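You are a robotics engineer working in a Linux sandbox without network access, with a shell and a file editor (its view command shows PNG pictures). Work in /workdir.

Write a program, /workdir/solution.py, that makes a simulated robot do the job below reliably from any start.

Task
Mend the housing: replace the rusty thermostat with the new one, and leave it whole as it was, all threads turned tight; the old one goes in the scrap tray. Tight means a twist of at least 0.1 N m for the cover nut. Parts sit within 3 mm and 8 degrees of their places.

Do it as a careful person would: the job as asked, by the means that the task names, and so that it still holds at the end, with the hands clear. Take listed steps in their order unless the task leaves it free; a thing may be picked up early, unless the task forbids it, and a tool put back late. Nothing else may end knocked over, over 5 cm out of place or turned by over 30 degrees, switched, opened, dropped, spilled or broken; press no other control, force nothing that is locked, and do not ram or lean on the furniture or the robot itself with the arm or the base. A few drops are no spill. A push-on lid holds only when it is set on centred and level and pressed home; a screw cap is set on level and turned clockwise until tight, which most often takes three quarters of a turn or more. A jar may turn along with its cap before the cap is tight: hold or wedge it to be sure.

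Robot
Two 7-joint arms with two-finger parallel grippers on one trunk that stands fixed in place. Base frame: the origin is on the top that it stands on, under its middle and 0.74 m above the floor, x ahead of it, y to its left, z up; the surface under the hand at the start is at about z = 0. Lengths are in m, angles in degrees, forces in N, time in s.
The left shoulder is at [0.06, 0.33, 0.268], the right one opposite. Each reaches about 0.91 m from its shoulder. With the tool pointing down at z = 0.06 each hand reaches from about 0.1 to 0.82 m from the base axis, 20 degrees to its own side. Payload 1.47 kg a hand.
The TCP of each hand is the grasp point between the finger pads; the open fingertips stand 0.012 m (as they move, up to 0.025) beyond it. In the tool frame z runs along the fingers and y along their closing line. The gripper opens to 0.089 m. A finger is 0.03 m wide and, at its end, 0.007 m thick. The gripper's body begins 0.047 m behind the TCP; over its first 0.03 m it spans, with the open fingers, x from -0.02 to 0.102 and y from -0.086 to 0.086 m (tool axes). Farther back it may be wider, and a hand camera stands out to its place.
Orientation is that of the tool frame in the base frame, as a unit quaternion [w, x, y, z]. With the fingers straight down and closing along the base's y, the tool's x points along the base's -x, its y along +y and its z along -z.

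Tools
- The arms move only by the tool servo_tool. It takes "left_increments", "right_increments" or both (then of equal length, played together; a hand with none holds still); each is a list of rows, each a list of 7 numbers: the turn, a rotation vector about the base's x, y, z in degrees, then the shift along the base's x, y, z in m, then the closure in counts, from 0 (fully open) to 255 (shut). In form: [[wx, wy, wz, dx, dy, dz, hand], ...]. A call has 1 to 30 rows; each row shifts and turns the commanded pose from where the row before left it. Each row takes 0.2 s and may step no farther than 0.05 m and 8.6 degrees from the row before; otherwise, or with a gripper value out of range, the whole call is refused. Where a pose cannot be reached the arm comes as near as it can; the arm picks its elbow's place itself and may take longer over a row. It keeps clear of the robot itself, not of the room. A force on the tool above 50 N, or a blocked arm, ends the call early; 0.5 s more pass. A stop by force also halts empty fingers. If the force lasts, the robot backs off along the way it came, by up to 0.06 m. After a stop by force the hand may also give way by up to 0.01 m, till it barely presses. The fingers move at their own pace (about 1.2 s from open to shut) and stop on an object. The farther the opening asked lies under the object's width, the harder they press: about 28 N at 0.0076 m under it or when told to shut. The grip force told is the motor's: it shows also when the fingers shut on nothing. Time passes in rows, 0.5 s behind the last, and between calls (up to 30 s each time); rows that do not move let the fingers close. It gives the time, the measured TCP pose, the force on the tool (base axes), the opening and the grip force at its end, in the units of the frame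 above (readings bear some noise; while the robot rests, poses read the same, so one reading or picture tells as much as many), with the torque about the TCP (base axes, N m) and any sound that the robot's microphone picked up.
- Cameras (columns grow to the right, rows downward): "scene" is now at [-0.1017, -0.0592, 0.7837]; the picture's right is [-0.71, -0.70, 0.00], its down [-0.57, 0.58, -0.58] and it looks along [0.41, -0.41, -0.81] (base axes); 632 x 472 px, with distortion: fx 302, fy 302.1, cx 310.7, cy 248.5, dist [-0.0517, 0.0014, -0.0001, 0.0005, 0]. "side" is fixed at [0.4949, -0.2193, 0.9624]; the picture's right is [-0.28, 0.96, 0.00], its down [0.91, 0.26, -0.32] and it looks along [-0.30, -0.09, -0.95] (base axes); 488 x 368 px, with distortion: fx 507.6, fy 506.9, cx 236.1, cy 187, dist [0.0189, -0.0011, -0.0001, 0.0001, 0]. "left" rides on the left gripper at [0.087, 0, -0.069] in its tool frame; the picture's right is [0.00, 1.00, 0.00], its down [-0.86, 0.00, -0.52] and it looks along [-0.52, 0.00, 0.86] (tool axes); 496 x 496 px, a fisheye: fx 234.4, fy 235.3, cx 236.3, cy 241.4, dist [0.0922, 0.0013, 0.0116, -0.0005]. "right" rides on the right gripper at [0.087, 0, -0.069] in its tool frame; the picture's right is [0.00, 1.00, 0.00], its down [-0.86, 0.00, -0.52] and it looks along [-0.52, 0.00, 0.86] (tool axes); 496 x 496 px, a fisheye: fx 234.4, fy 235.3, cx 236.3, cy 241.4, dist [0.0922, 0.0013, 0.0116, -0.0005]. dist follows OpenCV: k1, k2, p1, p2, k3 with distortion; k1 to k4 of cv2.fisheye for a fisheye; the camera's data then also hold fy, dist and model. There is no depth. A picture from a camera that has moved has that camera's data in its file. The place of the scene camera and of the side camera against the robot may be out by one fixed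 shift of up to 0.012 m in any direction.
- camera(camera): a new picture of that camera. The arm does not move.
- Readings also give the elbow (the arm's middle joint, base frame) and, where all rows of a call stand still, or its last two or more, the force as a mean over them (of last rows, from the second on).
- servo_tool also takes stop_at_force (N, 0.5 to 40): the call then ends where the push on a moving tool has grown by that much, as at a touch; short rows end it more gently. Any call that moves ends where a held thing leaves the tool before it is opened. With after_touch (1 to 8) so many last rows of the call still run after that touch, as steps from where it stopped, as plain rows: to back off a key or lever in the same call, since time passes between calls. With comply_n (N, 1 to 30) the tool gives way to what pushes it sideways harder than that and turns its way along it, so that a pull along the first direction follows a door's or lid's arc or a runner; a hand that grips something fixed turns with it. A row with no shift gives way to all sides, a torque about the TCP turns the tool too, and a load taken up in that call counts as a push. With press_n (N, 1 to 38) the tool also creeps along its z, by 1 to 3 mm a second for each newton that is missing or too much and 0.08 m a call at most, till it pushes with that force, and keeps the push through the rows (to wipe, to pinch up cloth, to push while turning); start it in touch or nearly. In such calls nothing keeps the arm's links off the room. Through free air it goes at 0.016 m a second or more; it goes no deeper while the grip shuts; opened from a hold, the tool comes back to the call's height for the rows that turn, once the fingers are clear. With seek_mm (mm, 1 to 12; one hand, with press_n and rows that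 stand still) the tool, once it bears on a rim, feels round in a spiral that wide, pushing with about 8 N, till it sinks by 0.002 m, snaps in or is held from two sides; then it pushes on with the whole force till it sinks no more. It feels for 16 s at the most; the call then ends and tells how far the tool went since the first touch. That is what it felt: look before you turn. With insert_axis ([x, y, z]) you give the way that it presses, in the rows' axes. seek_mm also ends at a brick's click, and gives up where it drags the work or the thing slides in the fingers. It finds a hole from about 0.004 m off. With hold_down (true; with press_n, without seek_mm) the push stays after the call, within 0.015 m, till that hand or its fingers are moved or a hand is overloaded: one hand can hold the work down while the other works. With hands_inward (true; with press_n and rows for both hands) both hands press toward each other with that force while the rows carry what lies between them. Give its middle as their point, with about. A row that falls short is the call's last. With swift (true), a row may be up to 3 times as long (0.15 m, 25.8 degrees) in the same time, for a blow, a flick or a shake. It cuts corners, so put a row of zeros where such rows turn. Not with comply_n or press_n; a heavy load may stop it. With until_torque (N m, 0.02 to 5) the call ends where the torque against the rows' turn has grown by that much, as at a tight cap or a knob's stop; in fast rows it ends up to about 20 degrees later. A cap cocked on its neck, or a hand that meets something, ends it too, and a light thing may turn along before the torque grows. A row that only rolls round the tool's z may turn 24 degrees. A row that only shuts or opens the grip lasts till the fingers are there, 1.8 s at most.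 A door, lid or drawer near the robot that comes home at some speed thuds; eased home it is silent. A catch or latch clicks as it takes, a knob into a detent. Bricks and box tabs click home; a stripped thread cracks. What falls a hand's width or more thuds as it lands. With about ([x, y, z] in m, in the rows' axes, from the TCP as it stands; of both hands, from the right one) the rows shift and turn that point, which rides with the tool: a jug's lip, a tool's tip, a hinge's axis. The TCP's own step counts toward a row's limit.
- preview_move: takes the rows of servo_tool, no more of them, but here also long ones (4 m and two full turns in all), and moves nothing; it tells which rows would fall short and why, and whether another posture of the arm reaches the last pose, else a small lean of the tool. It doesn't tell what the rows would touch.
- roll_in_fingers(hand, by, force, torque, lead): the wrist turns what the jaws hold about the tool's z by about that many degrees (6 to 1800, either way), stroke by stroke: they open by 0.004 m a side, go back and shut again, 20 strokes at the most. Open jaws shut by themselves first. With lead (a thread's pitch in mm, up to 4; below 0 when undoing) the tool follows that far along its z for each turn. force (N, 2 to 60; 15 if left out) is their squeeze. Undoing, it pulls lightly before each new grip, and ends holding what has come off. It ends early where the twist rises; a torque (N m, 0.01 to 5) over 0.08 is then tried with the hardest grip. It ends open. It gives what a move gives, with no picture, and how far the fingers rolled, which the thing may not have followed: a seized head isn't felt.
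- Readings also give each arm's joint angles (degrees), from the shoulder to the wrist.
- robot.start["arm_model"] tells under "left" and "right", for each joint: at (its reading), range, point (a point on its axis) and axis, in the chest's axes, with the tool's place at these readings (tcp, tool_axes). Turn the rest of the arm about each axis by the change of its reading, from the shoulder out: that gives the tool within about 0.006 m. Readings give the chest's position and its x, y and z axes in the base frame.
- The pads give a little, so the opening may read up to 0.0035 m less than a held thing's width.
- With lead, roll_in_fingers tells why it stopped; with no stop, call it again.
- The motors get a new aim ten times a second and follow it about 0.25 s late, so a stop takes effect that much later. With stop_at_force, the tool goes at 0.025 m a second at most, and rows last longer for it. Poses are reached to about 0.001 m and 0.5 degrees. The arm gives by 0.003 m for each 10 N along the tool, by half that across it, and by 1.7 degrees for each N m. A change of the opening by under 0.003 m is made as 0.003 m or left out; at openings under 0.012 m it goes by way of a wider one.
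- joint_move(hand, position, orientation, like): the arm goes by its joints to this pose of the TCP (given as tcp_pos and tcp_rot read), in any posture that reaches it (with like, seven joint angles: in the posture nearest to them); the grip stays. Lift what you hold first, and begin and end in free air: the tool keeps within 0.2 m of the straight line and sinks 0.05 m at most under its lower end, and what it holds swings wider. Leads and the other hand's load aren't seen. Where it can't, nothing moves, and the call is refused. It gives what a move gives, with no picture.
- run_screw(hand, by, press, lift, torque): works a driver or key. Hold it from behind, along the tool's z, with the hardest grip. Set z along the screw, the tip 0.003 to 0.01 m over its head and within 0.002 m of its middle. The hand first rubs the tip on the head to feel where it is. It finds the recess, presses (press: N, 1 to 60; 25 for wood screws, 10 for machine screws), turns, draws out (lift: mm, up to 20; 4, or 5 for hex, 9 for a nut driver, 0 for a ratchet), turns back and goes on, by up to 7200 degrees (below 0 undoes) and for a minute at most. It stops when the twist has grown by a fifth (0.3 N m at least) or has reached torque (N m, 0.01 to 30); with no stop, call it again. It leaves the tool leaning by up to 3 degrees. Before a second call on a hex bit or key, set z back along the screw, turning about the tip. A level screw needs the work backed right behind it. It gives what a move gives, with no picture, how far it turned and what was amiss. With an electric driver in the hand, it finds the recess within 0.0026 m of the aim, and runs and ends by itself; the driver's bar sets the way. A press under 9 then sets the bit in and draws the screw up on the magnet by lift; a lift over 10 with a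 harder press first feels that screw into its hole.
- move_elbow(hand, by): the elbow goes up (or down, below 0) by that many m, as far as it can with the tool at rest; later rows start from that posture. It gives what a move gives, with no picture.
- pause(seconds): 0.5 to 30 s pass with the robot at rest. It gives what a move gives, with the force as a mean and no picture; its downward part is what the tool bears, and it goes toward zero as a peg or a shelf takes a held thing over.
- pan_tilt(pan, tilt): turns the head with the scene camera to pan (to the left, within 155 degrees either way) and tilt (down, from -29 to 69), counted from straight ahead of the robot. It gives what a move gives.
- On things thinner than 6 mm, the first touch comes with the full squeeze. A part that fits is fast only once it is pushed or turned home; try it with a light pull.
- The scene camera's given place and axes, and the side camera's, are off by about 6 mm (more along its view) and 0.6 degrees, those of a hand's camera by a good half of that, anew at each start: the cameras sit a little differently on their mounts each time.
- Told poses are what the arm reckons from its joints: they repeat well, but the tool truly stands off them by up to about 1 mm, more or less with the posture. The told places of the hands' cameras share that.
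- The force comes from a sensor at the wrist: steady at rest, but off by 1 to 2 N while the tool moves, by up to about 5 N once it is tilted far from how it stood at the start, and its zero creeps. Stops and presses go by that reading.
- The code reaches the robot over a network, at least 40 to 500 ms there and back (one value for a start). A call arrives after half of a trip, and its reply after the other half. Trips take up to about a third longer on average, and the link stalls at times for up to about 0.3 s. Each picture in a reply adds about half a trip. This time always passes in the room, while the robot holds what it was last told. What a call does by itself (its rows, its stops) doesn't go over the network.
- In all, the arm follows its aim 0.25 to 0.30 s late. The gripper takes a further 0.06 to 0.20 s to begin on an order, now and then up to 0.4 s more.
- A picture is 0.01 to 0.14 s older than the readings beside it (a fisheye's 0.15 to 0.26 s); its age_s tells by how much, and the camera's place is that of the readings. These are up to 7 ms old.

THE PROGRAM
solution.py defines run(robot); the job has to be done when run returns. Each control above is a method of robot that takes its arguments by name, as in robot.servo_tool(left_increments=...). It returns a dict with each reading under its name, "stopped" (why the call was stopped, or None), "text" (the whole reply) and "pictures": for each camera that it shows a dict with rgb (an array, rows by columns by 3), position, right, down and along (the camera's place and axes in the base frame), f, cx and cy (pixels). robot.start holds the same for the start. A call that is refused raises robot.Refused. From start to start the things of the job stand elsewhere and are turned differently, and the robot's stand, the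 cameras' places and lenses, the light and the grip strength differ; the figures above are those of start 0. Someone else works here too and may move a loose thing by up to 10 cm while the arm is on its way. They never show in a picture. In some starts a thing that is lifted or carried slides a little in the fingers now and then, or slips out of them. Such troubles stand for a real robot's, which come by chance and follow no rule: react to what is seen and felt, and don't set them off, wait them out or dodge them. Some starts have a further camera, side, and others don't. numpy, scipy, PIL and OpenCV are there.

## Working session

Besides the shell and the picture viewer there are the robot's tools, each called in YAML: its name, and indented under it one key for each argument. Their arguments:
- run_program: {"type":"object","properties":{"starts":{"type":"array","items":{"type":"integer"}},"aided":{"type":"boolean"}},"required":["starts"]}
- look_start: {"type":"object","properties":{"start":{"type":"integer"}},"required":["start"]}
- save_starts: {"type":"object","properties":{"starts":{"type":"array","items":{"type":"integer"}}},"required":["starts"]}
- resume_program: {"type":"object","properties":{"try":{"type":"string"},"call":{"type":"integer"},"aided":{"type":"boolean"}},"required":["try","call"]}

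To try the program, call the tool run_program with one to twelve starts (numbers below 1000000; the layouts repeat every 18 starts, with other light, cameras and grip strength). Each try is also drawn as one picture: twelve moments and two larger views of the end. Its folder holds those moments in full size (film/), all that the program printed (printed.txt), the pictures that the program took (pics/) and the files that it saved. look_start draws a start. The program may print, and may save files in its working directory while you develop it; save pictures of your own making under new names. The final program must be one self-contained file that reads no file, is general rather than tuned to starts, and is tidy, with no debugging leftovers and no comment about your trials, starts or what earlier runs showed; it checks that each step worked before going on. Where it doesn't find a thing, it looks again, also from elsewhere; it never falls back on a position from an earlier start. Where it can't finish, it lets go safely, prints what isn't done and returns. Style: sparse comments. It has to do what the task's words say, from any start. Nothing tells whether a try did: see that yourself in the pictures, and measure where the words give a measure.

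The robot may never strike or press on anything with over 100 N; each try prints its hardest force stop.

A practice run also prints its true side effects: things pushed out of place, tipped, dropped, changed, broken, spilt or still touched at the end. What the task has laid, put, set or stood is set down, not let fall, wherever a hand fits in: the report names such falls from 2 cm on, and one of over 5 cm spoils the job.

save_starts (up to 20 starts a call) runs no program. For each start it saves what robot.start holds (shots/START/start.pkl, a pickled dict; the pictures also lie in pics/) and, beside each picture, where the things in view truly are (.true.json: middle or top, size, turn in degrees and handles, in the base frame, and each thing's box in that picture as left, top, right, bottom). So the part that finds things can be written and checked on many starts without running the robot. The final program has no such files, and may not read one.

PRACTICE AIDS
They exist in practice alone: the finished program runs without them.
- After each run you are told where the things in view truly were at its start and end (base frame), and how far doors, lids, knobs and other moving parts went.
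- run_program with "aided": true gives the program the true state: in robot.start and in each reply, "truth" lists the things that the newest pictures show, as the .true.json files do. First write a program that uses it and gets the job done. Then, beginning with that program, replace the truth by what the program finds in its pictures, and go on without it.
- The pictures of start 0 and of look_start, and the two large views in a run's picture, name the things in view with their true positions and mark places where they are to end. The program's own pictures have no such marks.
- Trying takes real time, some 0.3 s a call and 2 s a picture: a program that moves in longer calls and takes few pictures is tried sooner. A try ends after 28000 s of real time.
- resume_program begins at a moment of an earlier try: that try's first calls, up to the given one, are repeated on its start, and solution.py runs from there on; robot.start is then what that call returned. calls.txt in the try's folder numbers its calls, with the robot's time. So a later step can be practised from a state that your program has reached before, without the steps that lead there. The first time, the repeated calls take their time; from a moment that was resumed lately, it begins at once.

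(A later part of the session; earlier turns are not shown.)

View /workdir/runs/036_start285/film.png

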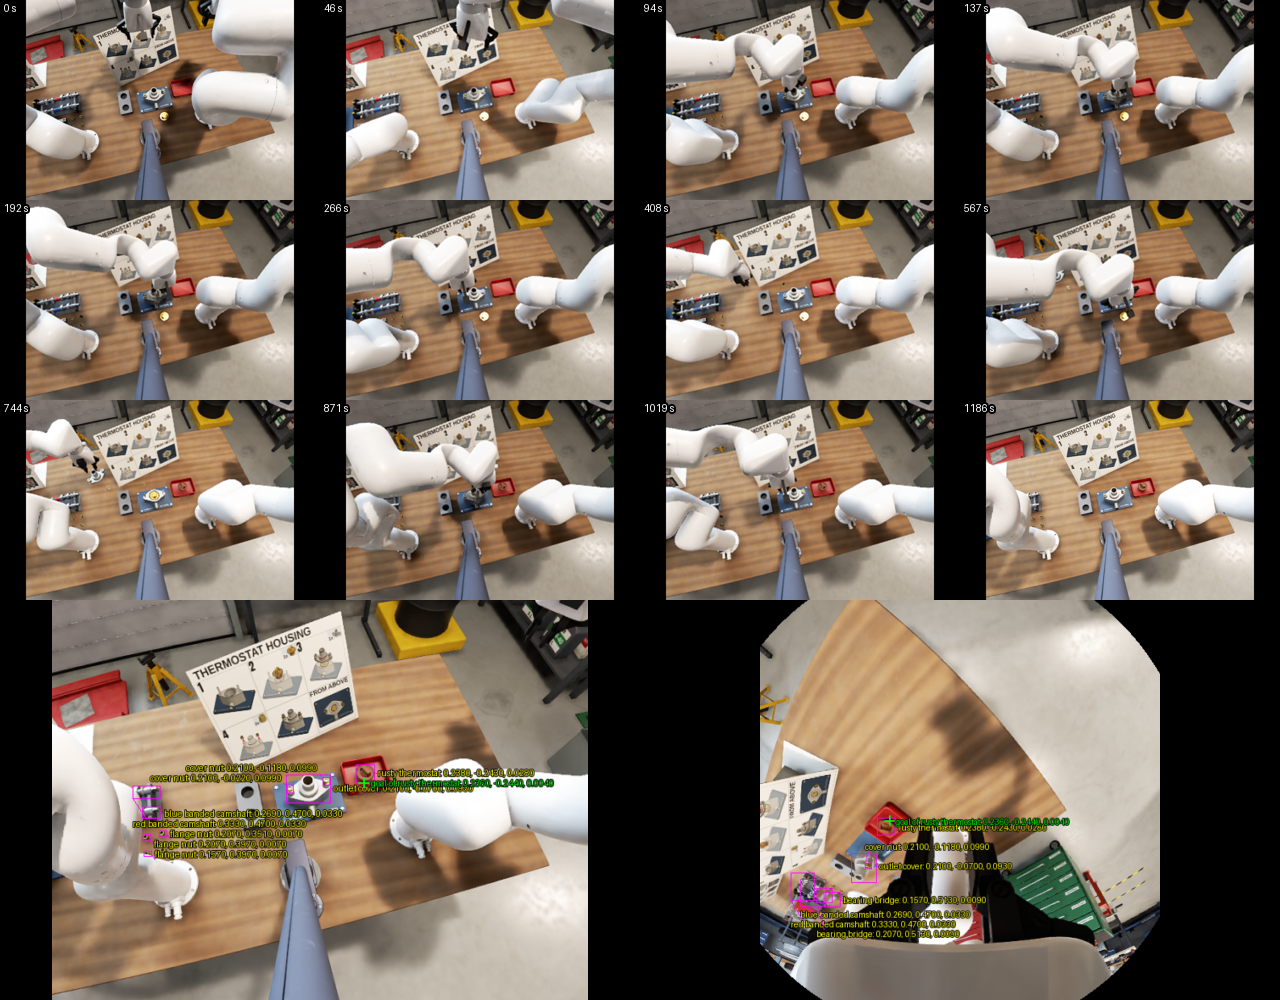

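```bash
cd /workdir && sed -n 1270,1567p solution.py
```

```text
        if arm.aim.p[2] < 0.17:
            arm.feel(HOVER * arm.aim.R[:, 2], 10, 0.005)


LOOKOUTS = [[(0.28, 0.34, -90), (0.28, 0.06, 0)],
            [(0.4, 0.15, -170), (0.28, 0.3, 90)],
            [(0.2, 0.1, -90), (0.4, 0.5, -90)]]
TIGHT = 0.2  # N m


def closed_housing(pose):
    return [Thing(HOUSING, pose), Part("cover", COVER, pose @ flat(z=COVER_SEAT))] + [
        Part("nut", NUT, pose @ flat(x, 0, NUT_SEAT, 30)) for x in STUDS]


class Job(Handler):
    def __init__(self, robot):
        super().__init__(robot)
        self.tray = self.cover = self.old = self.new = self.nuts = None
        self.seats, self.found_in_tray, self.tray_checked = {}, 0, False

    def find_housing(self, views):
        """The housing's pose or None. Corrects each camera's mount roughly on the way."""
        def rate(pose, arm):
            things, copies = closed_housing(pose), [copy.copy(view) for view in views[arm]]
            whole = fit(things, copies, [], SLIDING, MOUNT_PLAY, reaches=WIDE)
            return min(whole, likeness(things[1:], copies, things[:1])), things[0].pose, copies[0].mount

        stances, spots = spun(Pose(), 10, 180), grid((0.3, 0), (0.25, 0.65), 0.01)
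        rated = [rate(pose, arm) for arm in views for pose in guesses(HOUSING, stances, spots, views[arm], [])]
        pose = best([(ALIKE, None), *rated])[1]
        for arm in views if pose else ():
            alike, _, mount = rate(pose, arm)
            if alike > ALIKE:
                arm.mount = mount
            for view in views[arm]:
                view.pose = view.told @ arm.mount
        return pose

    def make_out(self, pose, views):
        """Find the other things round the housing. Tells whether all are there."""
        def find(shape, step, spots, play=SLIDING):
            found = seek(shape, spun(Pose(), step, shape.period), spots, views, self.around(), play)
            return found and Thing(shape, found)

        housing, self.cover, *self.nuts = closed_housing(pose)
        self.old = Part("rusty thermostat", OLD, pose @ flat(z=THERMOSTAT_SEAT, yaw=90))
        self.things, self.parts = [housing, *POSTS], [self.cover, self.old, *self.nuts]
        self.first_views = views
        for view in views:
            self.bare |= view.sees(TABLE, []) & (view.shade("wood", TABLE) > 0.5)
        table = grid((0.27, 0), (0.3, 0.7), 0.009)
        leaflet = find(LEAFLET, 5, grid(pose.p, 0.4, 0.015), PUSHED)
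        self.tray, rack = find(TRAY, 10, table), find(RACK, 10, grid(pose.p, 0.25, 0.008))
        self.things += filter(None, (leaflet, self.tray, rack))
        new = find(NEW, 20, table, LOOSE)
        self.new = new and Part("new thermostat", NEW, new.pose, steady=False)
        return leaflet and self.tray and self.new

    def survey(self):
        views = {}
        for arm in self.arms:
            arm.unwind()
        for lookouts in LOOKOUTS:
            for arm in self.arms:
                self.use(arm)
                poses = [flat(x, y * arm.outward, CRUISE, yaw * arm.outward) for x, y, yaw in lookouts]
                for view in self.look_from(poses):
                    views.setdefault(arm, []).append(view)
            pose = self.find_housing(views)
            if pose and self.make_out(pose, sum(views.values(), [])):
                break
        for name, thing in (("housing", self.cover), ("scrap tray", self.tray), ("new thermostat", self.new)):
            if not thing:
                raise Trouble(f"the {name} is nowhere to be seen")
        self.housing = self.things[0]
        self.parts.append(self.new)
        self.seats[self.cover] = flat(z=COVER_SEAT)
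        self.use(self.arms_for(self.housing.pose.p)[0])

    def stud_under(self, nut):
        """Where along the housing the stud is that the nut sits on, or None."""
        on = self.housing.pose.inverse() @ nut.pose
        return next((x for x in STUDS if np.linalg.norm(on.p - [x, 0, 0.096]) < 0.007 and on.tilt < 15), None)

    def room_to_turn(self, nut, pose):
        """Take up an arm that can work a nut there. Gives the nut's pose at a stroke's clockwise end, and its span."""
        def has_snagged(choice):
            _, span, low = choice
            return any(nut.has_snagged(low @ flat(yaw=yaw) @ grip) for yaw in (0, span))

        grip = nut.grips[0]
        choices = [(arm, span, low) for arm, span in itertools.product(self.arms_for(pose.p), (180, 120))
                   for low in sorted(spun(pose, 60), key=lambda low: abs(arm.heading(low @ flat(yaw=span / 2))))]
        for arm, span, low in sorted(choices, key=has_snagged):
            hands = [low @ flat(yaw=yaw) @ grip for yaw in range(-30, span + 1, 15)]
            if (arm.heading(hands[0]) + span < 135 and arm.strain(hands[0]) < math.inf
                    and all(self.is_clear(hand, grip.opening, 0.001, nut) for hand in hands)):
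                self.use(arm)
                first, last = (hands[i].drawn_back(HOVER) for i in (0, -1))
                if self.way_to(first, hands[0], hands[-1]) and self.way_to(last, first):
                    return low, span
        raise Trouble("no hand has room to turn the nut")

    def grip_on_stud(self, nut, yaw):
        x = self.stud_under(nut)
        nut.pose = flat(*nut.pose.p, yaw)
        self.refit_housing(self.approach(nut, nut.grips[0]))
        nut.pose = flat(*self.housing.pose([x, 0, nut.pose.p[2]]), nut.pose.yaw)
        nut.trip = [nut.pose.at_height(THREAD_START)]
        self.take(nut, nut.grips[0])

    def is_threaded(self):
        before = self.arm.aim
        stopped = self.arm.feel(0.005 * UP, 5, 0.0005)
        if not self.is_holding():
            raise Trouble("the nut has slipped out")
        if stopped:
            self.arm.move(before)
        return bool(stopped)

    def regrip(self, nut, by):
        self.load = None
        self.arm.fingers(self.grip.opening)
        if self.arm.screw(by):
            raise Trouble("the hand met something while turning back")
        self.clamp(nut)

    def take_off_nut(self, nut):
        if self.stud_under(nut) is not None:
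            low, span = self.room_to_turn(nut, flat(*nut.pose.p, nut.pose.yaw))
            self.grip_on_stud(nut, low.yaw)
            while True:
                if self.arm.screw(span) or nut.pose.p[2] > THREAD_START + 0.003:
                    raise Trouble("the nut does not come off")
                nut.pose = nut.pose @ flat(z=PITCH * span / 360)
                if nut.pose.p[2] > THREAD_START - 0.0004 and not self.is_threaded():
                    break
                self.regrip(nut, -span)
            self.lift()
        self.park(nut)

    def start_nut(self, nut, x):
        def catches():
            self.arm.screw(-span)
            if self.is_threaded():
                return True
            self.arm.screw(span)
            return False

        low, span = self.room_to_turn(nut, self.housing.pose @ flat(x, 0, THREAD_START, 30))
        place, view = self.fetch(nut, [low @ flat(yaw=span)], [self.arm])
        self.refit_housing([view])
        place = flat(*self.housing.pose([x, 0, THREAD_START]), place.yaw)
        self.lower(place, FEELING_NEAR, catches)
        self.let_go()
        nut.pose, nut.steady = place @ flat(z=-PITCH * span / 360), True

    def comes_tight(self, slack):
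        twists = np.zeros(11)
        for i in range(len(twists)):
            self.arm.screw(-2)
            twists[i] = self.arm.twist - slack
            if (twists >= TIGHT).sum() >= 2 or (twists >= 0.7 * TIGHT).sum() >= 6:
                return True
        return False

    def tighten(self, nut):
        low, span = self.room_to_turn(nut, flat(*nut.pose.p, nut.pose.yaw))
        arm, seat = self.arm, flat(self.stud_under(nut), 0, NUT_SEAT)
        self.grip_on_stud(nut, low.yaw + span)
        start, slack = arm.aim.yaw, [arm.twist]
        while not (arm.screw(-span, 22.5 if nut.pose.p[2] > NUT_SEAT + PITCH else 8, until_torque=0.08)
                   and self.comes_tight(np.median(slack))):
            turned = (start - arm.aim.yaw) % 360
            nut.pose = nut.pose @ flat(z=-PITCH * turned / 360)
            if nut.pose.p[2] < NUT_SEAT - 1.5 * PITCH or len(slack) > 30:
                raise Trouble("the nut does not come tight")
            self.regrip(nut, turned)
            slack.append(arm.twist)
        self.let_go()
        nut.pose, nut.steady = flat(*nut.pose.p[:2], NUT_SEAT, nut.pose.yaw), True
        self.check_seated(nut, seat, [self.look()])

    def put_on_nut(self, nut):
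        if self.stud_under(nut) is None:
            taken = [self.stud_under(other) for other in self.nuts]
            self.start_nut(nut, next(x for x in STUDS if x not in taken))
        self.tighten(nut)

    def check_seated(self, part, seat, views):
        part.home = False
        self.refit_housing(views)
        self.locate(part, views)
        off = (self.housing.pose @ seat).inverse() @ part.pose
        if np.linalg.norm(off.p) > 0.002 or part.shape is not NUT and abs(wrap(off.yaw, 180)) > 5:
            raise Trouble(f"the {part.name} does not sit right")
        part.home = True

    def seat(self, part):
        seat = self.seats[part]
        place, view = self.fetch(part, spun(self.housing.pose @ seat, 360 if part is self.cover else 180))
        self.refit_housing([view])
        self.check_seated(part, seat, [self.set_down(Pose(self.housing.pose(seat.p), place.R), FEELING_ROUND)])

    def close(self, cover):
        """Put the cover on, once sure that nothing has knocked the thermostat."""
        if apart(cover.centre, self.new.centre) < 0.06:
            self.park(cover)
        self.check_seated(self.new, self.seats[self.new], self.look_round(self.new.centre, 0.14, (-50, 50)))
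        self.seat(cover)

    def note_seat(self, old):
        """The new thermostat is to sit as the old one does."""
        views = self.look_round(old.centre, 0.14, (-50, 50))
        self.refit_housing(views)
        self.locate(old, views)
        self.seats[self.new] = flat(z=THERMOSTAT_SEAT, yaw=old.pose.yaw - self.housing.pose.yaw)

    def is_scrapped(self, old):
        x, y, _ = self.tray.pose.inverse()(old.centre)
        return abs(x) < 0.05 and abs(y) < 0.035 and old.foot < 0.012

    def lay_in_tray(self, old):
        for _ in range(3):
            place, view = self.fetch(old, spun(self.tray.pose @ flat(z=TRAY_FLOOR), 30))
            if self.follow(self.tray, [view]) and apart(self.tray.pose.p, place.p) < 0.01:
                self.follow(self.tray, [self.set_down(place)])
                return
        raise Trouble("the scrap tray is nowhere to be seen")

    def scrap(self, old):
        """One that has fallen into the tray is set down anew, unless the fingers fail to get it there."""
        if self.new not in self.seats:
            self.note_seat(old)
        self.found_in_tray += self.is_scrapped(old)
        if self.found_in_tray < 3 or not self.is_scrapped(old):
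            self.lay_in_tray(old)
        if not self.is_scrapped(old):
            raise Trouble("the rusty thermostat is not in the tray")
        old.home = True

    def check_tray(self, old):
        old.home = False
        views = self.views_of(old.centre, 0.18)
        self.follow(self.tray, views)
        self.locate(old, views)
        old.home = self.tray_checked = self.is_scrapped(old)

    def is_in_the_way(self, part):
        return apart(part.centre, self.housing.pose.p) < 0.06 + part.shape.radius

    def to_do(self):
        if self.load:
            yield f"set the {self.load.name} down", self.park, self.load
        yield from ((f"find the {part.name}", self.search, part) for part in self.parts if part.lost)
        if not self.new.home:
            yield from (("take a nut off", self.take_off_nut, nut) for nut in self.nuts if self.is_in_the_way(nut))
            if self.is_in_the_way(self.cover):
                yield "take the cover off", self.park, self.cover
        steps = [("put the rusty thermostat in the scrap tray", self.scrap, self.old),
                 ("seat the new thermostat", self.seat, self.new), ("put the cover back on", self.close, self.cover),
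                 *(("put a nut back on and turn it tight", self.put_on_nut, nut) for nut in self.nuts)]
        yield from ((name, step, part) for name, step, part in steps if not part.home)
        if not self.tray_checked:
            yield "check the scrap tray", self.check_tray, self.old

    def work(self):
        self.survey()
        tries = collections.Counter()
        while left := list(self.to_do()):
            name, step, part = left[0]
            tries[name, part] += 1
            if tries[name, part] > 12:
                raise Trouble(f"could not {name}")
            try:
                step(part)
            except Trouble as trouble:
                print(f"Trying to {name}: {trouble}")
                tries[name, part] += 4 if part.lost else 0
                self.back_off(part)

    def withdraw(self):
        if self.load:
            self.arm.feel(-self.arm.pose.p[2] * UP, 4)
            self.let_go()
        self.go_to_rest()


def run(robot):
    job = Job(robot)
    for stage in (job.work, job.withdraw):
        try:
            stage()
        except Exception as error:
            print(f"Stopped: {error!r}")
    left = [name for name, _, _ in job.to_do()] if job.housing else ["the whole job"]
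    print("Not done: " + "; ".join(left) if left else "The thermostat is replaced and the housing is closed tight.")
```

run_program:
  starts: [292,293,294,295,296,297,298,299,300,301,302,303]
  aided: false

```text
start 292: the program ran to its end; ended at 1046 s after 590 calls; force stops 1, the hardest at 50 N; side effects: none; picture: runs/037_start292/film.png
truly, at the start (base frame, m): new thermostat middle [0.356, -0.112, 0.024], turned 65.0 degrees; outlet cover middle [0.26, -0.02, 0.093], turned -90.0 degrees; cover nut middle [0.26, 0.028, 0.099], turned -90.0 degrees; cover nut middle [0.26, -0.068, 0.099], turned -90.0 degrees; rusty thermostat middle [0.26, -0.02, 0.057], turned -90.0 degrees; stat scrap top [0.131, -0.089, 0.004], turned -97.0 degrees; thermostat housing leaflet middle [0.563, 0.074, 0.133], turned -86.0 degrees
truly, at the end (base frame, m): new thermostat middle [0.261, -0.02, 0.057], turned 91.0 degrees; outlet cover middle [0.261, -0.02, 0.093], turned -90.0 degrees; cover nut middle [0.26, 0.028, 0.099], turned 83.0 degrees; cover nut middle [0.26, -0.068, 0.099], turned 84.0 degrees; rusty thermostat middle [0.131, -0.089, 0.028], turned -37.0 degrees; stat scrap top [0.131, -0.089, 0.004], turned -97.0 degrees; blue banded camshaft middle [0.319, 0.52, 0.033], turned -90.0 degrees; red banded camshaft middle [0.383, 0.52, 0.033], turned -90.0 degrees; bearing bridge middle [0.257, 0.563, 0.009], turned 0.0 degrees; bearing bridge middle [0.207, 0.563, 0.009], turned 0.0 degrees; flange nut middle [0.257, 0.447, 0.007], turned -90.0 degrees; flange nut middle [0.207, 0.447, 0.007], turned -90.0 degrees; flange nut middle [0.257, 0.401, 0.007], turned -90.0 degrees; flange nut middle [0.207, 0.401, 0.007],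 turned -90.0 degrees
The thermostat is replaced and the housing is closed tight.

start 293: the program ran to its end; ended at 1011 s after 590 calls; force stops 0; side effects: none; picture: runs/037_start293/film.png
truly, at the start (base frame, m): new thermostat middle [0.368, 0.217, 0.024], turned -55.0 degrees; outlet cover middle [0.26, -0.02, 0.093], turned -90.0 degrees; cover nut middle [0.26, 0.028, 0.099], turned -90.0 degrees; cover nut middle [0.26, -0.068, 0.099], turned -90.0 degrees; rusty thermostat middle [0.26, -0.02, 0.057], turned -90.0 degrees; stat scrap top [0.221, -0.253, 0.004], turned -88.0 degrees; thermostat housing leaflet middle [0.552, -0.132, 0.133], turned -87.0 degrees; scrap tray middle [0.221, -0.253, 0.018], turned -88.0 degrees
truly, at the end (base frame, m): new thermostat middle [0.261, -0.02, 0.057], turned -90.0 degrees; outlet cover middle [0.26, -0.02, 0.093], turned -90.0 degrees; cover nut middle [0.26, 0.028, 0.099], turned 83.0 degrees; cover nut middle [0.26, -0.068, 0.099], turned 85.0 degrees; rusty thermostat middle [0.221, -0.253, 0.028], turned -58.0 degrees; stat scrap top [0.221, -0.253, 0.004], turned -88.0 degrees; blue banded camshaft middle [0.319, 0.52, 0.033], turned -90.0 degrees; red banded camshaft middle [0.383, 0.52, 0.033], turned -90.0 degrees; bearing bridge middle [0.257, 0.563, 0.009], turned 0.0 degrees; bearing bridge middle [0.207, 0.563, 0.009], turned 0.0 degrees; flange nut middle [0.257, 0.447, 0.007], turned -90.0 degrees; flange nut middle [0.207, 0.447, 0.007], turned -90.0 degrees; flange nut middle [0.257, 0.401, 0.007], turned -90.0 degrees; flange nut middle [0.207, 0.401, 0.007], turned -90.0 degrees
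The thermostat is replaced and the housing is closed tight.

start 294: the program ran to its end; ended at 921 s after 602 calls; force stops 0; side effects: none; picture: runs/037_start294/film.png
truly, at the start (base frame, m): new thermostat middle [0.187, 0.172, 0.025], turned 99.0 degrees; outlet cover middle [0.26, -0.02, 0.093], turned -90.0 degrees; cover nut middle [0.26, 0.028, 0.099], turned -90.0 degrees; cover nut middle [0.26, -0.068, 0.099], turned -90.0 degrees; rusty thermostat middle [0.26, -0.02, 0.057], turned -90.0 degrees; stat scrap top [0.128, -0.111, 0.004], turned -64.0 degrees; thermostat housing leaflet middle [0.495, -0.036, 0.133], turned -95.0 degrees; scrap tray middle [0.128, -0.111, 0.018], turned -64.0 degrees
truly, at the end (base frame, m): new thermostat middle [0.26, -0.02, 0.057], turned 90.0 degrees; outlet cover middle [0.26, -0.02, 0.093], turned -90.0 degrees; cover nut middle [0.26, 0.028, 0.099], turned 82.0 degrees; cover nut middle [0.26, -0.068, 0.099], turned 85.0 degrees; rusty thermostat middle [0.128, -0.112, 0.028], turned -34.0 degrees; stat scrap top [0.128, -0.111, 0.004], turned -64.0 degrees; blue banded camshaft middle [0.319, 0.52, 0.033], turned -90.0 degrees; red banded camshaft middle [0.383, 0.52, 0.033], turned -90.0 degrees; bearing bridge middle [0.257, 0.563, 0.009], turned 0.0 degrees; bearing bridge middle [0.207, 0.563, 0.009], turned 0.0 degrees; flange nut middle [0.257, 0.447, 0.007], turned -90.0 degrees; flange nut middle [0.207, 0.447, 0.007], turned -90.0 degrees; flange nut middle [0.257, 0.401, 0.007], turned -90.0 degrees; flange nut middle [0.207, 0.401, 0.007], turned -90.0 degrees
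The thermostat is replaced and the housing is closed tight.

start 295: the program ran to its end; ended at 1101 s after 716 calls; force stops 0; side effects: none; picture: runs/037_start295/film.png
truly, at the start (base frame, m): new thermostat middle [0.341, 0.035, 0.024], turned -23.0 degrees; outlet cover middle [0.26, -0.02, 0.093], turned -90.0 degrees; cover nut middle [0.26, 0.028, 0.099], turned -90.0 degrees; cover nut middle [0.26, -0.068, 0.099], turned -90.0 degrees; rusty thermostat middle [0.26, -0.02, 0.057], turned -90.0 degrees; stat scrap top [0.124, -0.16, 0.004], turned -85.0 degrees; thermostat housing leaflet middle [0.509, 0.075, 0.133], turned -95.0 degrees; scrap tray middle [0.124, -0.16, 0.018], turned -85.0 degrees
truly, at the end (base frame, m): new thermostat middle [0.26, -0.019, 0.057], turned -89.0 degrees; outlet cover middle [0.26, -0.02, 0.093], turned -90.0 degrees; cover nut middle [0.26, 0.028, 0.099], turned 0.0 degrees; cover nut middle [0.26, -0.068, 0.099], turned 83.0 degrees; rusty thermostat middle [0.123, -0.161, 0.028], turned -25.0 degrees; stat scrap top [0.124, -0.16, 0.004], turned -85.0 degrees; blue banded camshaft middle [0.319, 0.52, 0.033], turned -90.0 degrees; red banded camshaft middle [0.383, 0.52, 0.033], turned -90.0 degrees; bearing bridge middle [0.257, 0.563, 0.009], turned 0.0 degrees; bearing bridge middle [0.207, 0.563, 0.009], turned 0.0 degrees; flange nut middle [0.257, 0.447, 0.007], turned -90.0 degrees; flange nut middle [0.257, 0.401, 0.007], turned -90.0 degrees; flange nut middle [0.207, 0.401, 0.007], turned -90.0 degrees
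Trying to take a nut off: the nut did not go into its place
Trying to take the cover off: stopped in row 8 (right hand): the held thing left the tool; the commanded pose is now the measured one
The thermostat is replaced and the housing is closed tight.

start 296: the program ran to its end; ended at 1280 s after 663 calls; force stops 0; side effects: none; picture: runs/037_start296/film.png
truly, at the start (base frame, m): new thermostat middle [0.174, 0.139, 0.024], turned -71.0 degrees; outlet cover middle [0.26, -0.02, 0.093], turned -90.0 degrees; cover nut middle [0.26, 0.028, 0.099], turned -90.0 degrees; cover nut middle [0.26, -0.068, 0.099], turned -90.0 degrees; rusty thermostat middle [0.26, -0.02, 0.057], turned -90.0 degrees; stat scrap top [0.151, -0.185, 0.004], turned -116.0 degrees; thermostat housing leaflet middle [0.546, -0.128, 0.133], turned -91.0 degrees; scrap tray middle [0.151, -0.185, 0.018], turned -116.0 degrees
truly, at the end (base frame, m): new thermostat middle [0.26, -0.019, 0.057], turned -90.0 degrees; outlet cover middle [0.26, -0.02, 0.093], turned -90.0 degrees; cover nut middle [0.26, 0.028, 0.099], turned -2.0 degrees; cover nut middle [0.26, -0.068, 0.099], turned 83.0 degrees; rusty thermostat middle [0.151, -0.183, 0.028], turned -25.0 degrees; stat scrap top [0.151, -0.185, 0.004], turned -116.0 degrees; blue banded camshaft middle [0.319, 0.52, 0.033], turned -90.0 degrees; red banded camshaft middle [0.383, 0.52, 0.033], turned -90.0 degrees; bearing bridge middle [0.257, 0.563, 0.009], turned 0.0 degrees; bearing bridge middle [0.207, 0.563, 0.009], turned 0.0 degrees; flange nut middle [0.257, 0.447, 0.007], turned -90.0 degrees; flange nut middle [0.207, 0.447, 0.007], turned -90.0 degrees; flange nut middle [0.257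, 0.401, 0.007], turned -90.0 degrees; flange nut middle [0.207, 0.401, 0.007], turned -90.0 degrees
Trying to put the cover back on: the cover is not where it was
The thermostat is replaced and the housing is closed tight.

start 297: the program ran to its end; ended at 1058 s after 624 calls; force stops 0; side effects: none; picture: runs/037_start297/film.png
truly, at the start (base frame, m): new thermostat middle [0.14, 0.054, 0.025], turned 125.0 degrees; outlet cover middle [0.21, -0.07, 0.093], turned -90.0 degrees; cover nut middle [0.21, -0.022, 0.099], turned -90.0 degrees; cover nut middle [0.21, -0.118, 0.099], turned -90.0 degrees; stat scrap top [0.071, -0.155, 0.004], turned -92.0 degrees; thermostat housing leaflet middle [0.44, 0.036, 0.133], turned -83.0 degrees
truly, at the end (base frame, m): new thermostat middle [0.21, -0.07, 0.057], turned 92.0 degrees; outlet cover middle [0.21, -0.069, 0.093], turned -90.0 degrees; cover nut middle [0.21, -0.022, 0.099], turned 82.0 degrees; cover nut middle [0.21, -0.118, 0.099], turned 84.0 degrees; rusty thermostat middle [0.072, -0.155, 0.028], turned -32.0 degrees; stat scrap top [0.071, -0.155, 0.004], turned -92.0 degrees; red banded camshaft middle [0.333, 0.47, 0.033], turned -90.0 degrees; blue banded camshaft middle [0.269, 0.47, 0.033], turned -90.0 degrees; bearing bridge middle [0.207, 0.513, 0.009], turned 0.0 degrees; bearing bridge middle [0.157, 0.513, 0.009], turned 0.0 degrees; flange nut middle [0.207, 0.397, 0.007], turned -90.0 degrees; flange nut middle [0.157, 0.397, 0.007], turned -90.0 degrees; flange nut middle [0.207, 0.351, 0.007], turned -90.0 degrees
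The thermostat is replaced and the housing is closed tight.

start 298: the program ran to its end; ended at 925 s after 603 calls; force stops 0; side effects: none; picture: runs/037_start298/film.png
truly, at the start (base frame, m): new thermostat middle [0.085, 0.103, 0.024], turned 95.0 degrees; outlet cover middle [0.26, -0.02, 0.093], turned -90.0 degrees; cover nut middle [0.26, 0.028, 0.099], turned -90.0 degrees; cover nut middle [0.26, -0.068, 0.099], turned -90.0 degrees; rusty thermostat middle [0.26, -0.02, 0.057], turned -90.0 degrees; stat scrap top [0.154, -0.164, 0.004], turned -60.0 degrees; thermostat housing leaflet middle [0.448, -0.045, 0.133], turned -101.0 degrees; scrap tray middle [0.154, -0.164, 0.018], turned -60.0 degrees
truly, at the end (base frame, m): new thermostat middle [0.26, -0.02, 0.057], turned 91.0 degrees; outlet cover middle [0.26, -0.021, 0.093], turned -90.0 degrees; cover nut middle [0.26, 0.028, 0.099], turned 22.0 degrees; cover nut middle [0.26, -0.068, 0.099], turned 83.0 degrees; rusty thermostat middle [0.153, -0.163, 0.028], turned -30.0 degrees; stat scrap top [0.154, -0.164, 0.004], turned -60.0 degrees; blue banded camshaft middle [0.319, 0.52, 0.033], turned -90.0 degrees; red banded camshaft middle [0.383, 0.52, 0.033], turned -90.0 degrees; bearing bridge middle [0.257, 0.563, 0.009], turned 0.0 degrees; bearing bridge middle [0.207, 0.563, 0.009], turned 0.0 degrees; flange nut middle [0.257, 0.447, 0.007], turned -90.0 degrees; flange nut middle [0.207, 0.447, 0.007], turned -90.0 degrees; flange nut middle [0.257, 0.401, 0.007], turned -90.0 degrees; flange nut middle [0.207, 0.401, 0.007], turned -90.0 degrees
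The thermostat is replaced and the housing is closed tight.

start 299: the program ran to its end; ended at 1159 s after 638 calls; force stops 0; side effects: none; picture: runs/037_start299/film.png
truly, at the start (base frame, m): new thermostat middle [0.106, -0.067, 0.024], turned -155.0 degrees; outlet cover middle [0.26, -0.02, 0.093], turned -90.0 degrees; cover nut middle [0.26, 0.028, 0.099], turned -90.0 degrees; cover nut middle [0.26, -0.068, 0.099], turned -90.0 degrees; rusty thermostat middle [0.26, -0.02, 0.057], turned -90.0 degrees; stat scrap top [0.227, -0.217, 0.004], turned -91.0 degrees; thermostat housing leaflet middle [0.491, 0.009, 0.133], turned -101.0 degrees; scrap tray middle [0.227, -0.217, 0.018], turned -91.0 degrees
truly, at the end (base frame, m): new thermostat middle [0.26, -0.02, 0.057], turned -90.0 degrees; outlet cover middle [0.26, -0.021, 0.093], turned -90.0 degrees; cover nut middle [0.26, 0.028, 0.099], turned 81.0 degrees; cover nut middle [0.26, -0.068, 0.099], turned 83.0 degrees; rusty thermostat middle [0.227, -0.219, 0.028], turned -62.0 degrees; stat scrap top [0.227, -0.217, 0.004], turned -91.0 degrees; blue banded camshaft middle [0.319, 0.52, 0.033], turned -90.0 degrees; red banded camshaft middle [0.383, 0.52, 0.033], turned -90.0 degrees; bearing bridge middle [0.257, 0.563, 0.009], turned 0.0 degrees; bearing bridge middle [0.207, 0.563, 0.009], turned 0.0 degrees; flange nut middle [0.257, 0.447, 0.007], turned -90.0 degrees; flange nut middle [0.207, 0.447, 0.007], turned -90.0 degrees; flange nut middle [0.257, 0.401, 0.007], turned -90.0 degrees; flange nut middle [0.207, 0.401, 0.007], turned -90.0 degrees
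Trying to seat the new thermostat: the new thermostat did not come up
The thermostat is replaced and the housing is closed tight.

start 300: the program ran to its end; ended at 1021 s after 586 calls; force stops 0; side effects: none; picture: runs/037_start300/film.png
truly, at the start (base frame, m): new thermostat middle [0.181, 0.153, 0.025], turned 17.0 degrees; outlet cover middle [0.26, -0.02, 0.093], turned -90.0 degrees; cover nut middle [0.26, 0.028, 0.099], turned -90.0 degrees; cover nut middle [0.26, -0.068, 0.099], turned -90.0 degrees; rusty thermostat middle [0.26, -0.02, 0.057], turned -90.0 degrees; stat scrap top [0.238, -0.226, 0.004], turned -105.0 degrees; thermostat housing leaflet middle [0.52, -0.08, 0.133], turned -72.0 degrees; scrap tray middle [0.238, -0.226, 0.018], turned -105.0 degrees
truly, at the end (base frame, m): new thermostat middle [0.26, -0.02, 0.057], turned 89.0 degrees; outlet cover middle [0.26, -0.02, 0.093], turned -90.0 degrees; cover nut middle [0.26, 0.028, 0.099], turned 82.0 degrees; cover nut middle [0.26, -0.068, 0.099], turned 83.0 degrees; rusty thermostat middle [0.238, -0.225, 0.028], turned -75.0 degrees; stat scrap top [0.238, -0.226, 0.004], turned -105.0 degrees; blue banded camshaft middle [0.319, 0.52, 0.033], turned -90.0 degrees; red banded camshaft middle [0.383, 0.52, 0.033], turned -90.0 degrees; bearing bridge middle [0.257, 0.563, 0.009], turned 0.0 degrees; bearing bridge middle [0.207, 0.563, 0.009], turned 0.0 degrees; flange nut middle [0.257, 0.447, 0.007], turned -90.0 degrees; flange nut middle [0.207, 0.447, 0.007], turned -90.0 degrees; flange nut middle [0.257, 0.401, 0.007], turned -90.0 degrees; flange nut middle [0.207, 0.401, 0.007], turned -90.0 degrees
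The thermostat is replaced and the housing is closed tight.

start 301: the program ran to its end; ended at 1084 s after 565 calls; force stops 1, the hardest at 50 N; side effects: none; picture: runs/037_start301/film.png
truly, at the start (base frame, m): new thermostat middle [0.287, 0.098, 0.025], turned -26.0 degrees; outlet cover middle [0.26, -0.12, 0.093], turned -90.0 degrees; cover nut middle [0.26, -0.072, 0.099], turned -90.0 degrees; cover nut middle [0.26, -0.168, 0.099], turned -90.0 degrees; rusty thermostat middle [0.26, -0.12, 0.057], turned -90.0 degrees; stat scrap top [0.27, -0.344, 0.004], turned -95.0 degrees; thermostat housing leaflet middle [0.558, -0.155, 0.133], turned -84.0 degrees; scrap tray middle [0.27, -0.344, 0.018], turned -95.0 degrees
truly, at the end (base frame, m): new thermostat middle [0.26, -0.12, 0.057], turned -90.0 degrees; outlet cover middle [0.26, -0.12, 0.093], turned -90.0 degrees; cover nut middle [0.26, -0.072, 0.099], turned 80.0 degrees; cover nut middle [0.26, -0.168, 0.099], turned 173.0 degrees; rusty thermostat middle [0.271, -0.344, 0.028], turned -95.0 degrees; stat scrap top [0.27, -0.344, 0.004], turned -95.0 degrees; blue banded camshaft middle [0.319, 0.42, 0.033], turned -90.0 degrees; red banded camshaft middle [0.383, 0.42, 0.033], turned -90.0 degrees; bearing bridge middle [0.257, 0.463, 0.009], turned 0.0 degrees; bearing bridge middle [0.207, 0.463, 0.009], turned 0.0 degrees; scrap tray middle [0.27, -0.344, 0.018], turned -95.0 degrees; flange nut middle [0.257, 0.347, 0.007], turned -90.0 degrees
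The thermostat is replaced and the housing is closed tight.

start 302: the program ran to its end; ended at 979 s after 662 calls; force stops 0; side effects: none; picture: runs/037_start302/film.png
truly, at the start (base frame, m): new thermostat middle [0.076, -0.174, 0.024], turned -43.0 degrees; outlet cover middle [0.21, -0.17, 0.093], turned -90.0 degrees; cover nut middle [0.21, -0.122, 0.099], turned -90.0 degrees; cover nut middle [0.21, -0.218, 0.099], turned -90.0 degrees; rusty thermostat middle [0.21, -0.17, 0.057], turned -90.0 degrees; stat scrap top [0.207, -0.366, 0.004], turned -122.0 degrees; thermostat housing leaflet middle [0.521, -0.216, 0.133], turned -87.0 degrees; scrap tray middle [0.207, -0.366, 0.018], turned -122.0 degrees
truly, at the end (base frame, m): new thermostat middle [0.21, -0.17, 0.057], turned -90.0 degrees; outlet cover middle [0.211, -0.17, 0.093], turned -90.0 degrees; cover nut middle [0.21, -0.122, 0.099], turned 81.0 degrees; cover nut middle [0.21, -0.218, 0.099], turned 86.0 degrees; rusty thermostat middle [0.207, -0.366, 0.028], turned -92.0 degrees; stat scrap top [0.207, -0.366, 0.004], turned -122.0 degrees; blue banded camshaft middle [0.269, 0.37, 0.033], turned -90.0 degrees; red banded camshaft middle [0.333, 0.37, 0.033], turned -90.0 degrees; bearing bridge middle [0.207, 0.413, 0.009], turned 0.0 degrees; bearing bridge middle [0.157, 0.413, 0.009], turned 0.0 degrees; scrap tray middle [0.207, -0.366, 0.018], turned -122.0 degrees
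The thermostat is replaced and the housing is closed tight.

start 303: the program ran to its end; ended at 1142 s after 575 calls; force stops 0; side effects: none; picture: runs/037_start303/film.png
truly, at the start (base frame, m): new thermostat middle [0.093, -0.097, 0.024], turned -141.0 degrees; outlet cover middle [0.21, -0.07, 0.093], turned -90.0 degrees; cover nut middle [0.21, -0.022, 0.099], turned -90.0 degrees; cover nut middle [0.21, -0.118, 0.099], turned -90.0 degrees; rusty thermostat middle [0.21, -0.07, 0.057], turned -90.0 degrees; stat scrap top [0.236, -0.244, 0.004], turned -92.0 degrees; thermostat housing leaflet middle [0.487, -0.063, 0.133], turned -75.0 degrees; scrap tray middle [0.236, -0.244, 0.018], turned -92.0 degrees
truly, at the end (base frame, m): new thermostat middle [0.211, -0.07, 0.057], turned -89.0 degrees; outlet cover middle [0.21, -0.07, 0.093], turned -90.0 degrees; cover nut middle [0.21, -0.022, 0.099], turned 80.0 degrees; cover nut middle [0.21, -0.118, 0.099], turned 84.0 degrees; rusty thermostat middle [0.235, -0.243, 0.028], turned -153.0 degrees; stat scrap top [0.236, -0.244, 0.004], turned -92.0 degrees; blue banded camshaft middle [0.269, 0.47, 0.033], turned -90.0 degrees; red banded camshaft middle [0.333, 0.47, 0.033], turned -90.0 degrees; bearing bridge middle [0.207, 0.513, 0.009], turned 0.0 degrees; flange nut middle [0.207, 0.397, 0.007], turned -90.0 degrees; flange nut middle [0.207, 0.351, 0.007], turned -90.0 degrees
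The thermostat is replaced and the housing is closed tight.
```

```bash
cd /workdir; for s in 292 301; do echo "== $s"; head -3 runs/037_start$s/calls.txt | cut -c1-250; grep -n -i "50\b.*N\|force limit\|above\|exceed" runs/037_start$s/calls.txt | cut -c1-300 | head; done; echo; cut -d' ' -f3- runs/037_start292/calls.txt | sed 's/[0-9.]\+/N/g' | sort | uniq -c | sort -rn | cut -c1-220 | head -30
```

```text
== 292
1 0.2 s preview_move
2 7.0 s servo_tool
3 7.3 s preview_move
== 301
1 0.3 s preview_move
2 5.1 s servo_tool
3 5.6 s preview_move

    360 s servo_tool
    104 s pause
     66 s preview_move
     50 s camera
     10 s move_elbow
```

View /workdir/runs/037_start295/film.png

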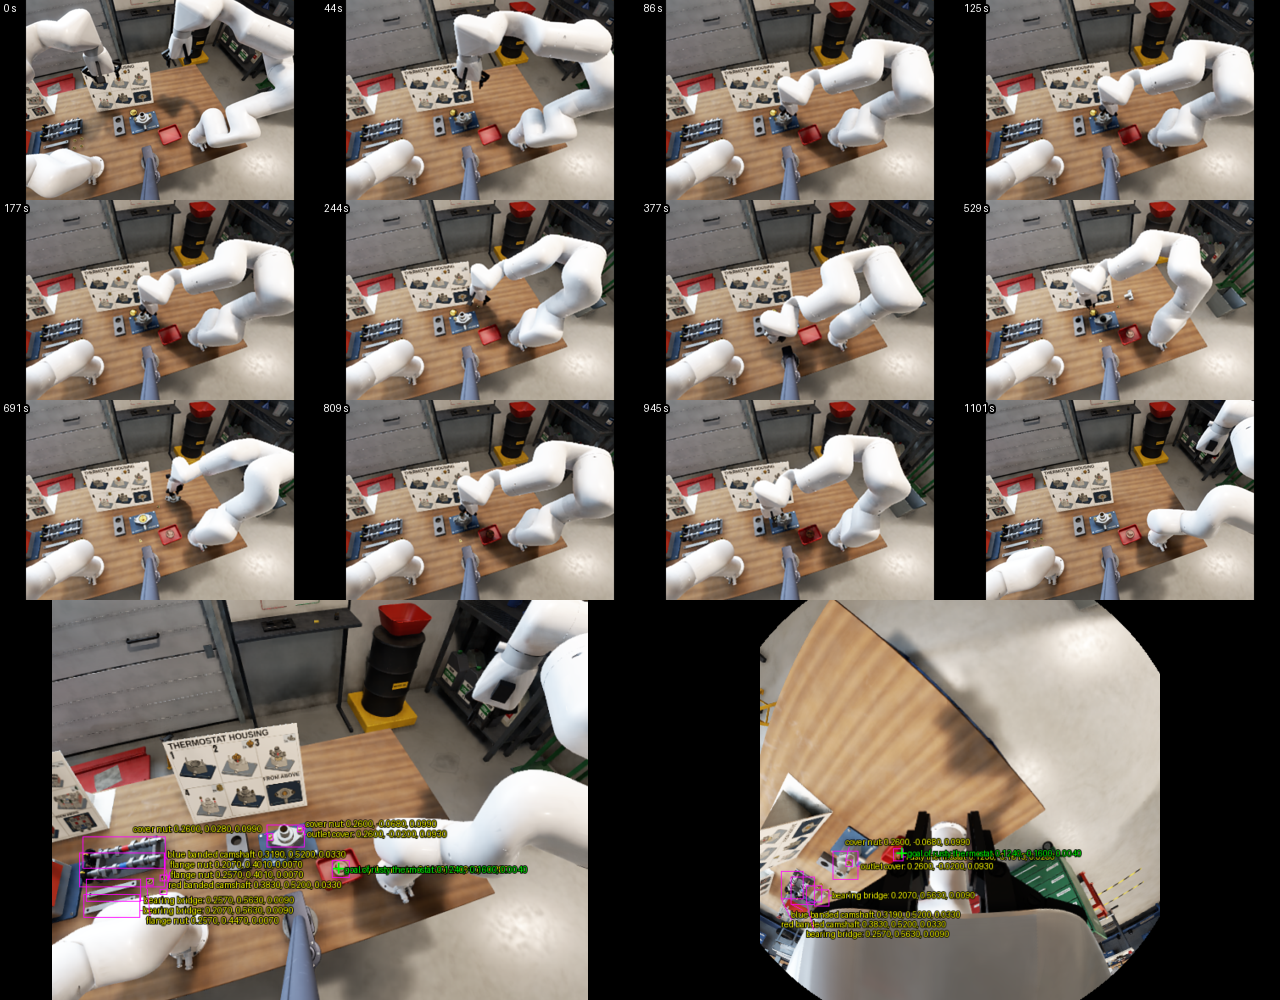

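```bash
cd /workdir; cat tb.sh; grep -n -i "50 N\|above\|overload\|limit" runs/035_start273/log.txt runs/028_start211/log.txt | cut -c1-400 | head; grep -n "def lower" -A42 solution.py; grep -n "def feel" -A16 solution.py; grep -n "def screw" -A16 solution.py
```

```text
#!/bin/bash
# tb.sh run start pattern before after
grep -B${4:-8} -A${5:-0} -m${6:-9} "${3:-TROUBLE}" runs/$(printf %03d $1)_start$2/log.txt | grep -v 'every row is in reach' | sed 's/ j \[[^]]*\]//; s/stopped in row \([0-9]*\) ([a-z]* hand):/STOP\1/; s/the force on the tool changed by as much as was asked.*/force/; s/.stop_at_force.: /sf/; s/{.seconds.: 0.5}//' | cut -c1-${W:-175}
runs/035_start273/log.txt:594:523 servo r n30 g255 {'stop_at_force': 4} t 794.3 [0.2604, 0.0281, 0.1287] yaw 0.2 tilt 0.5 F [1.7, 1.4, 0.1] Tz -0.01 w 0.0132 27.9 j [56, -3, 5, 138, 0, 45, -119] stops so far: 1, the hardest at 50 N | stopped in row 6 (right hand): the force on the tool passed its limit at 50 N (the readings are from after the stop); the commanded pose is now the measured one
runs/035_start273/log.txt:596:524 servo r n8 g255  t 796.7 [0.2607, 0.0281, 0.1284] yaw 179.9 tilt 0.4 F [1.8, 2.1, 0.3] Tz 0.0 w 0.0132 27.8 j [48, -3, 12, 138, 0, 45, 61] stops so far: 1, the hardest at 50 N
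runs/035_start273/log.txt:597:525 servo r n10 g255 {'stop_at_force': 5} t 799.3 [0.2601, 0.0278, 0.1328] yaw -179.9 tilt 0.5 F [0.9, 0.1, 0.2] Tz -0.01 w 0.0132 28.2 j [48, -3, 12, 137, 0, 46, 60] stops so far: 1, the hardest at 50 N
runs/035_start273/log.txt:598:526 servo r n8 g255  t 801.6 [0.2596, 0.0276, 0.1333] yaw -0.1 tilt 0.4 F [1.0, 0.2, 0.2] Tz 0.0 w 0.0132 27.5 j [51, -4, 10, 138, 0, 46, -119] stops so far: 1, the hardest at 50 N
runs/035_start273/log.txt:599:527 servo r n1 g255  t 802.4 [0.2597, 0.0276, 0.1333] yaw -0.1 tilt 0.3 F [0.8, 0.2, 0.3] Tz -0.01 w 0.0132 28.1 j [51, -4, 10, 138, 0, 46, -119] stops so far: 1, the hardest at 50 N
runs/035_start273/log.txt:600:528 pause r  {'seconds': 0.5} t 803.5 [0.2597, 0.0276, 0.1333] yaw -0.1 tilt 0.3 F [0.8, 0.0, 0.1] Tz -0.01 w 0.0132 28.3 j [51, -4, 10, 138, 0, 46, -119] stops so far: 1, the hardest at 50 N
runs/035_start273/log.txt:603:530 servo r n1 g255  t 804.6 [0.2605, 0.0299, 0.1333] yaw -0.1 tilt 0.4 F [0.9, 0.2, 0.3] Tz -0.01 w 0.0132 27.8 j [51, -3, 9, 137, 1, 46, -120] stops so far: 1, the hardest at 50 N
runs/035_start273/log.txt:604:531 servo r n2 g255  t 805.6 [0.2606, 0.0295, 0.1335] yaw -0.1 tilt 0.4 F [1.3, -0.1, -0.1] Tz 0.0 w 0.0132 28.1 j [51, -3, 9, 137, 1, 46, -120] stops so far: 1, the hardest at 50 N
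runs/035_start273/log.txt:605:532 servo r n30 g255 {'stop_at_force': 4} t 807.5 [0.2606, 0.0285, 0.1289] yaw -0.0 tilt 0.1 F [1.1, 0.1, 0.7] Tz -0.01 w 0.0132 28.1 j [51, -3, 10, 138, 1, 45, -120] stops so far: 1, the hardest at 50 N | stopped in row 6 (right hand): the force on the tool changed by as much as was asked; the commanded pose now lies on the row's line, as far along as the tool got
runs/035_start273/log.txt:607:533 servo r n8 g255  t 809.7 [0.2608, 0.0287, 0.1289] yaw 180.0 tilt 0.2 F [0.9, 0.0, 0.3] Tz 0.0 w 0.0132 28.2 j [44, -3, 17, 138, 1, 45, 60] stops so far: 1, the hardest at 50 N
1165:    def lower(self, place, offsets=HERE, is_home=None):
1166-        """Bring the load down till it bears, feeling round the place if it comes to rest too high."""
1167-        arm, part, height = self.arm, self.load, min(0.045, self.load.pose.p[2] - place.p[2])
1168-        leeway = max(0.0017, 0.05 * part.shape.radius) if len(offsets) > 1 else 0.008
1169-        for offset in offsets:
1170-            goal = place.shifted(offset) @ self.hold.inverse()
1171-            arm.settle(goal.shifted(height * UP))
1172-            stopped = height > 0.01 and arm.feel((0.006 - height) * UP, 5) or arm.feel(-0.03 * UP, 4, 0.001)
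1173-            height = arm.pose.p[2] - goal.p[2]
1174-            if not stopped or not self.is_holding():
1175-                break
1176-            if is_home() if is_home else height < leeway:
1177-                return
1178-            height = max(height, 0) + 0.005
1179-            arm.move(arm.aim.at_height(goal.p[2] + height))
1180-            height -= self.check_hold(self.look())
1181-        raise Trouble(f"the {part.name} did not go into its place")
1182-
1183-    def let_go(self):
1184-        part, arm = self.load, self.arm
1185-        part.pose, self.load = arm.pose @ self.hold, None
1186-        arm.fingers(self.grip.opening)
1187-        if arm.feel(HOVER * arm.aim.R[:, 2], 8, 0.005):
1188-            raise Trouble(f"the fingers caught on the {part.name}")
1189-
1190-    def carry(self, part, grip, place):
1191-        """Pick the part up and hold it over the place. Gives a view of it there."""
1192-        if not self.load:
1193-            self.approach(part, grip)
1194-            part.trip = [part.pose, place]
1195-            self.take(part, grip)
1196-            self.lift()
1197-            if self.check_hold(self.look()) > 0.007:
1198-                self.lower(part.trip[0], FEELING_NEAR)
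1199-                self.let_go()
1200-                raise Trouble(f"the {part.name} was sliding out of the fingers")
1201-        self.go((place @ self.hold.inverse()).shifted(HOVER * UP))
1202-        view = self.look()
1203-        self.check_hold(view)
1204-        return view
1205-
1206-    def can_grip(self, part, grip):
1207-        hand = Thing(hand_shape(round(grip.width + 0.003, 3)), part.pose @ grip)
690:    def feel(self, way, force, step=0.002):
691-        count = max(1, math.ceil(np.linalg.norm(way) / step))
692-        return self.play([self.aim.shifted(way * (i + 1) / count) for i in range(count)], stop_at_force=force)
693-
694-    def screw(self, by, step=22.5, **options):
695-        angles = np.linspace(0, by, max(1, math.ceil(abs(by) / step)) + 1)[1:]
696-        lead = PITCH / 360 if self.opening == SHUT else 0
697-        return self.play([self.aim.shifted(lead * angle * UP) @ flat(yaw=angle) for angle in angles], **options)
698-
699-    def fingers(self, opening):
700-        self.opening = min(opening, FULL_OPENING)
701-        self.play([self.aim])
702-        if abs(self.width - self.opening) > 0.002:
703-            self.wait()
704-        return self.width
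705-
706-    def wait(self):
694:    def screw(self, by, step=22.5, **options):
695-        angles = np.linspace(0, by, max(1, math.ceil(abs(by) / step)) + 1)[1:]
696-        lead = PITCH / 360 if self.opening == SHUT else 0
697-        return self.play([self.aim.shifted(lead * angle * UP) @ flat(yaw=angle) for angle in angles], **options)
698-
699-    def fingers(self, opening):
700-        self.opening = min(opening, FULL_OPENING)
701-        self.play([self.aim])
702-        if abs(self.width - self.opening) > 0.002:
703-            self.wait()
704-        return self.width
705-
706-    def wait(self):
707-        self.reading = self.call("pause", seconds=0.5)
708-
709-    def raise_elbow(self):
710-        self.reading = self.call("move_elbow", hand=self.side, by=0.2)
```

```bash
cd /workdir && cmp solution.py runs/037_start303/solution.py && echo "solution.py is the file that was tried"
```

```text
solution.py is the file that was tried
```

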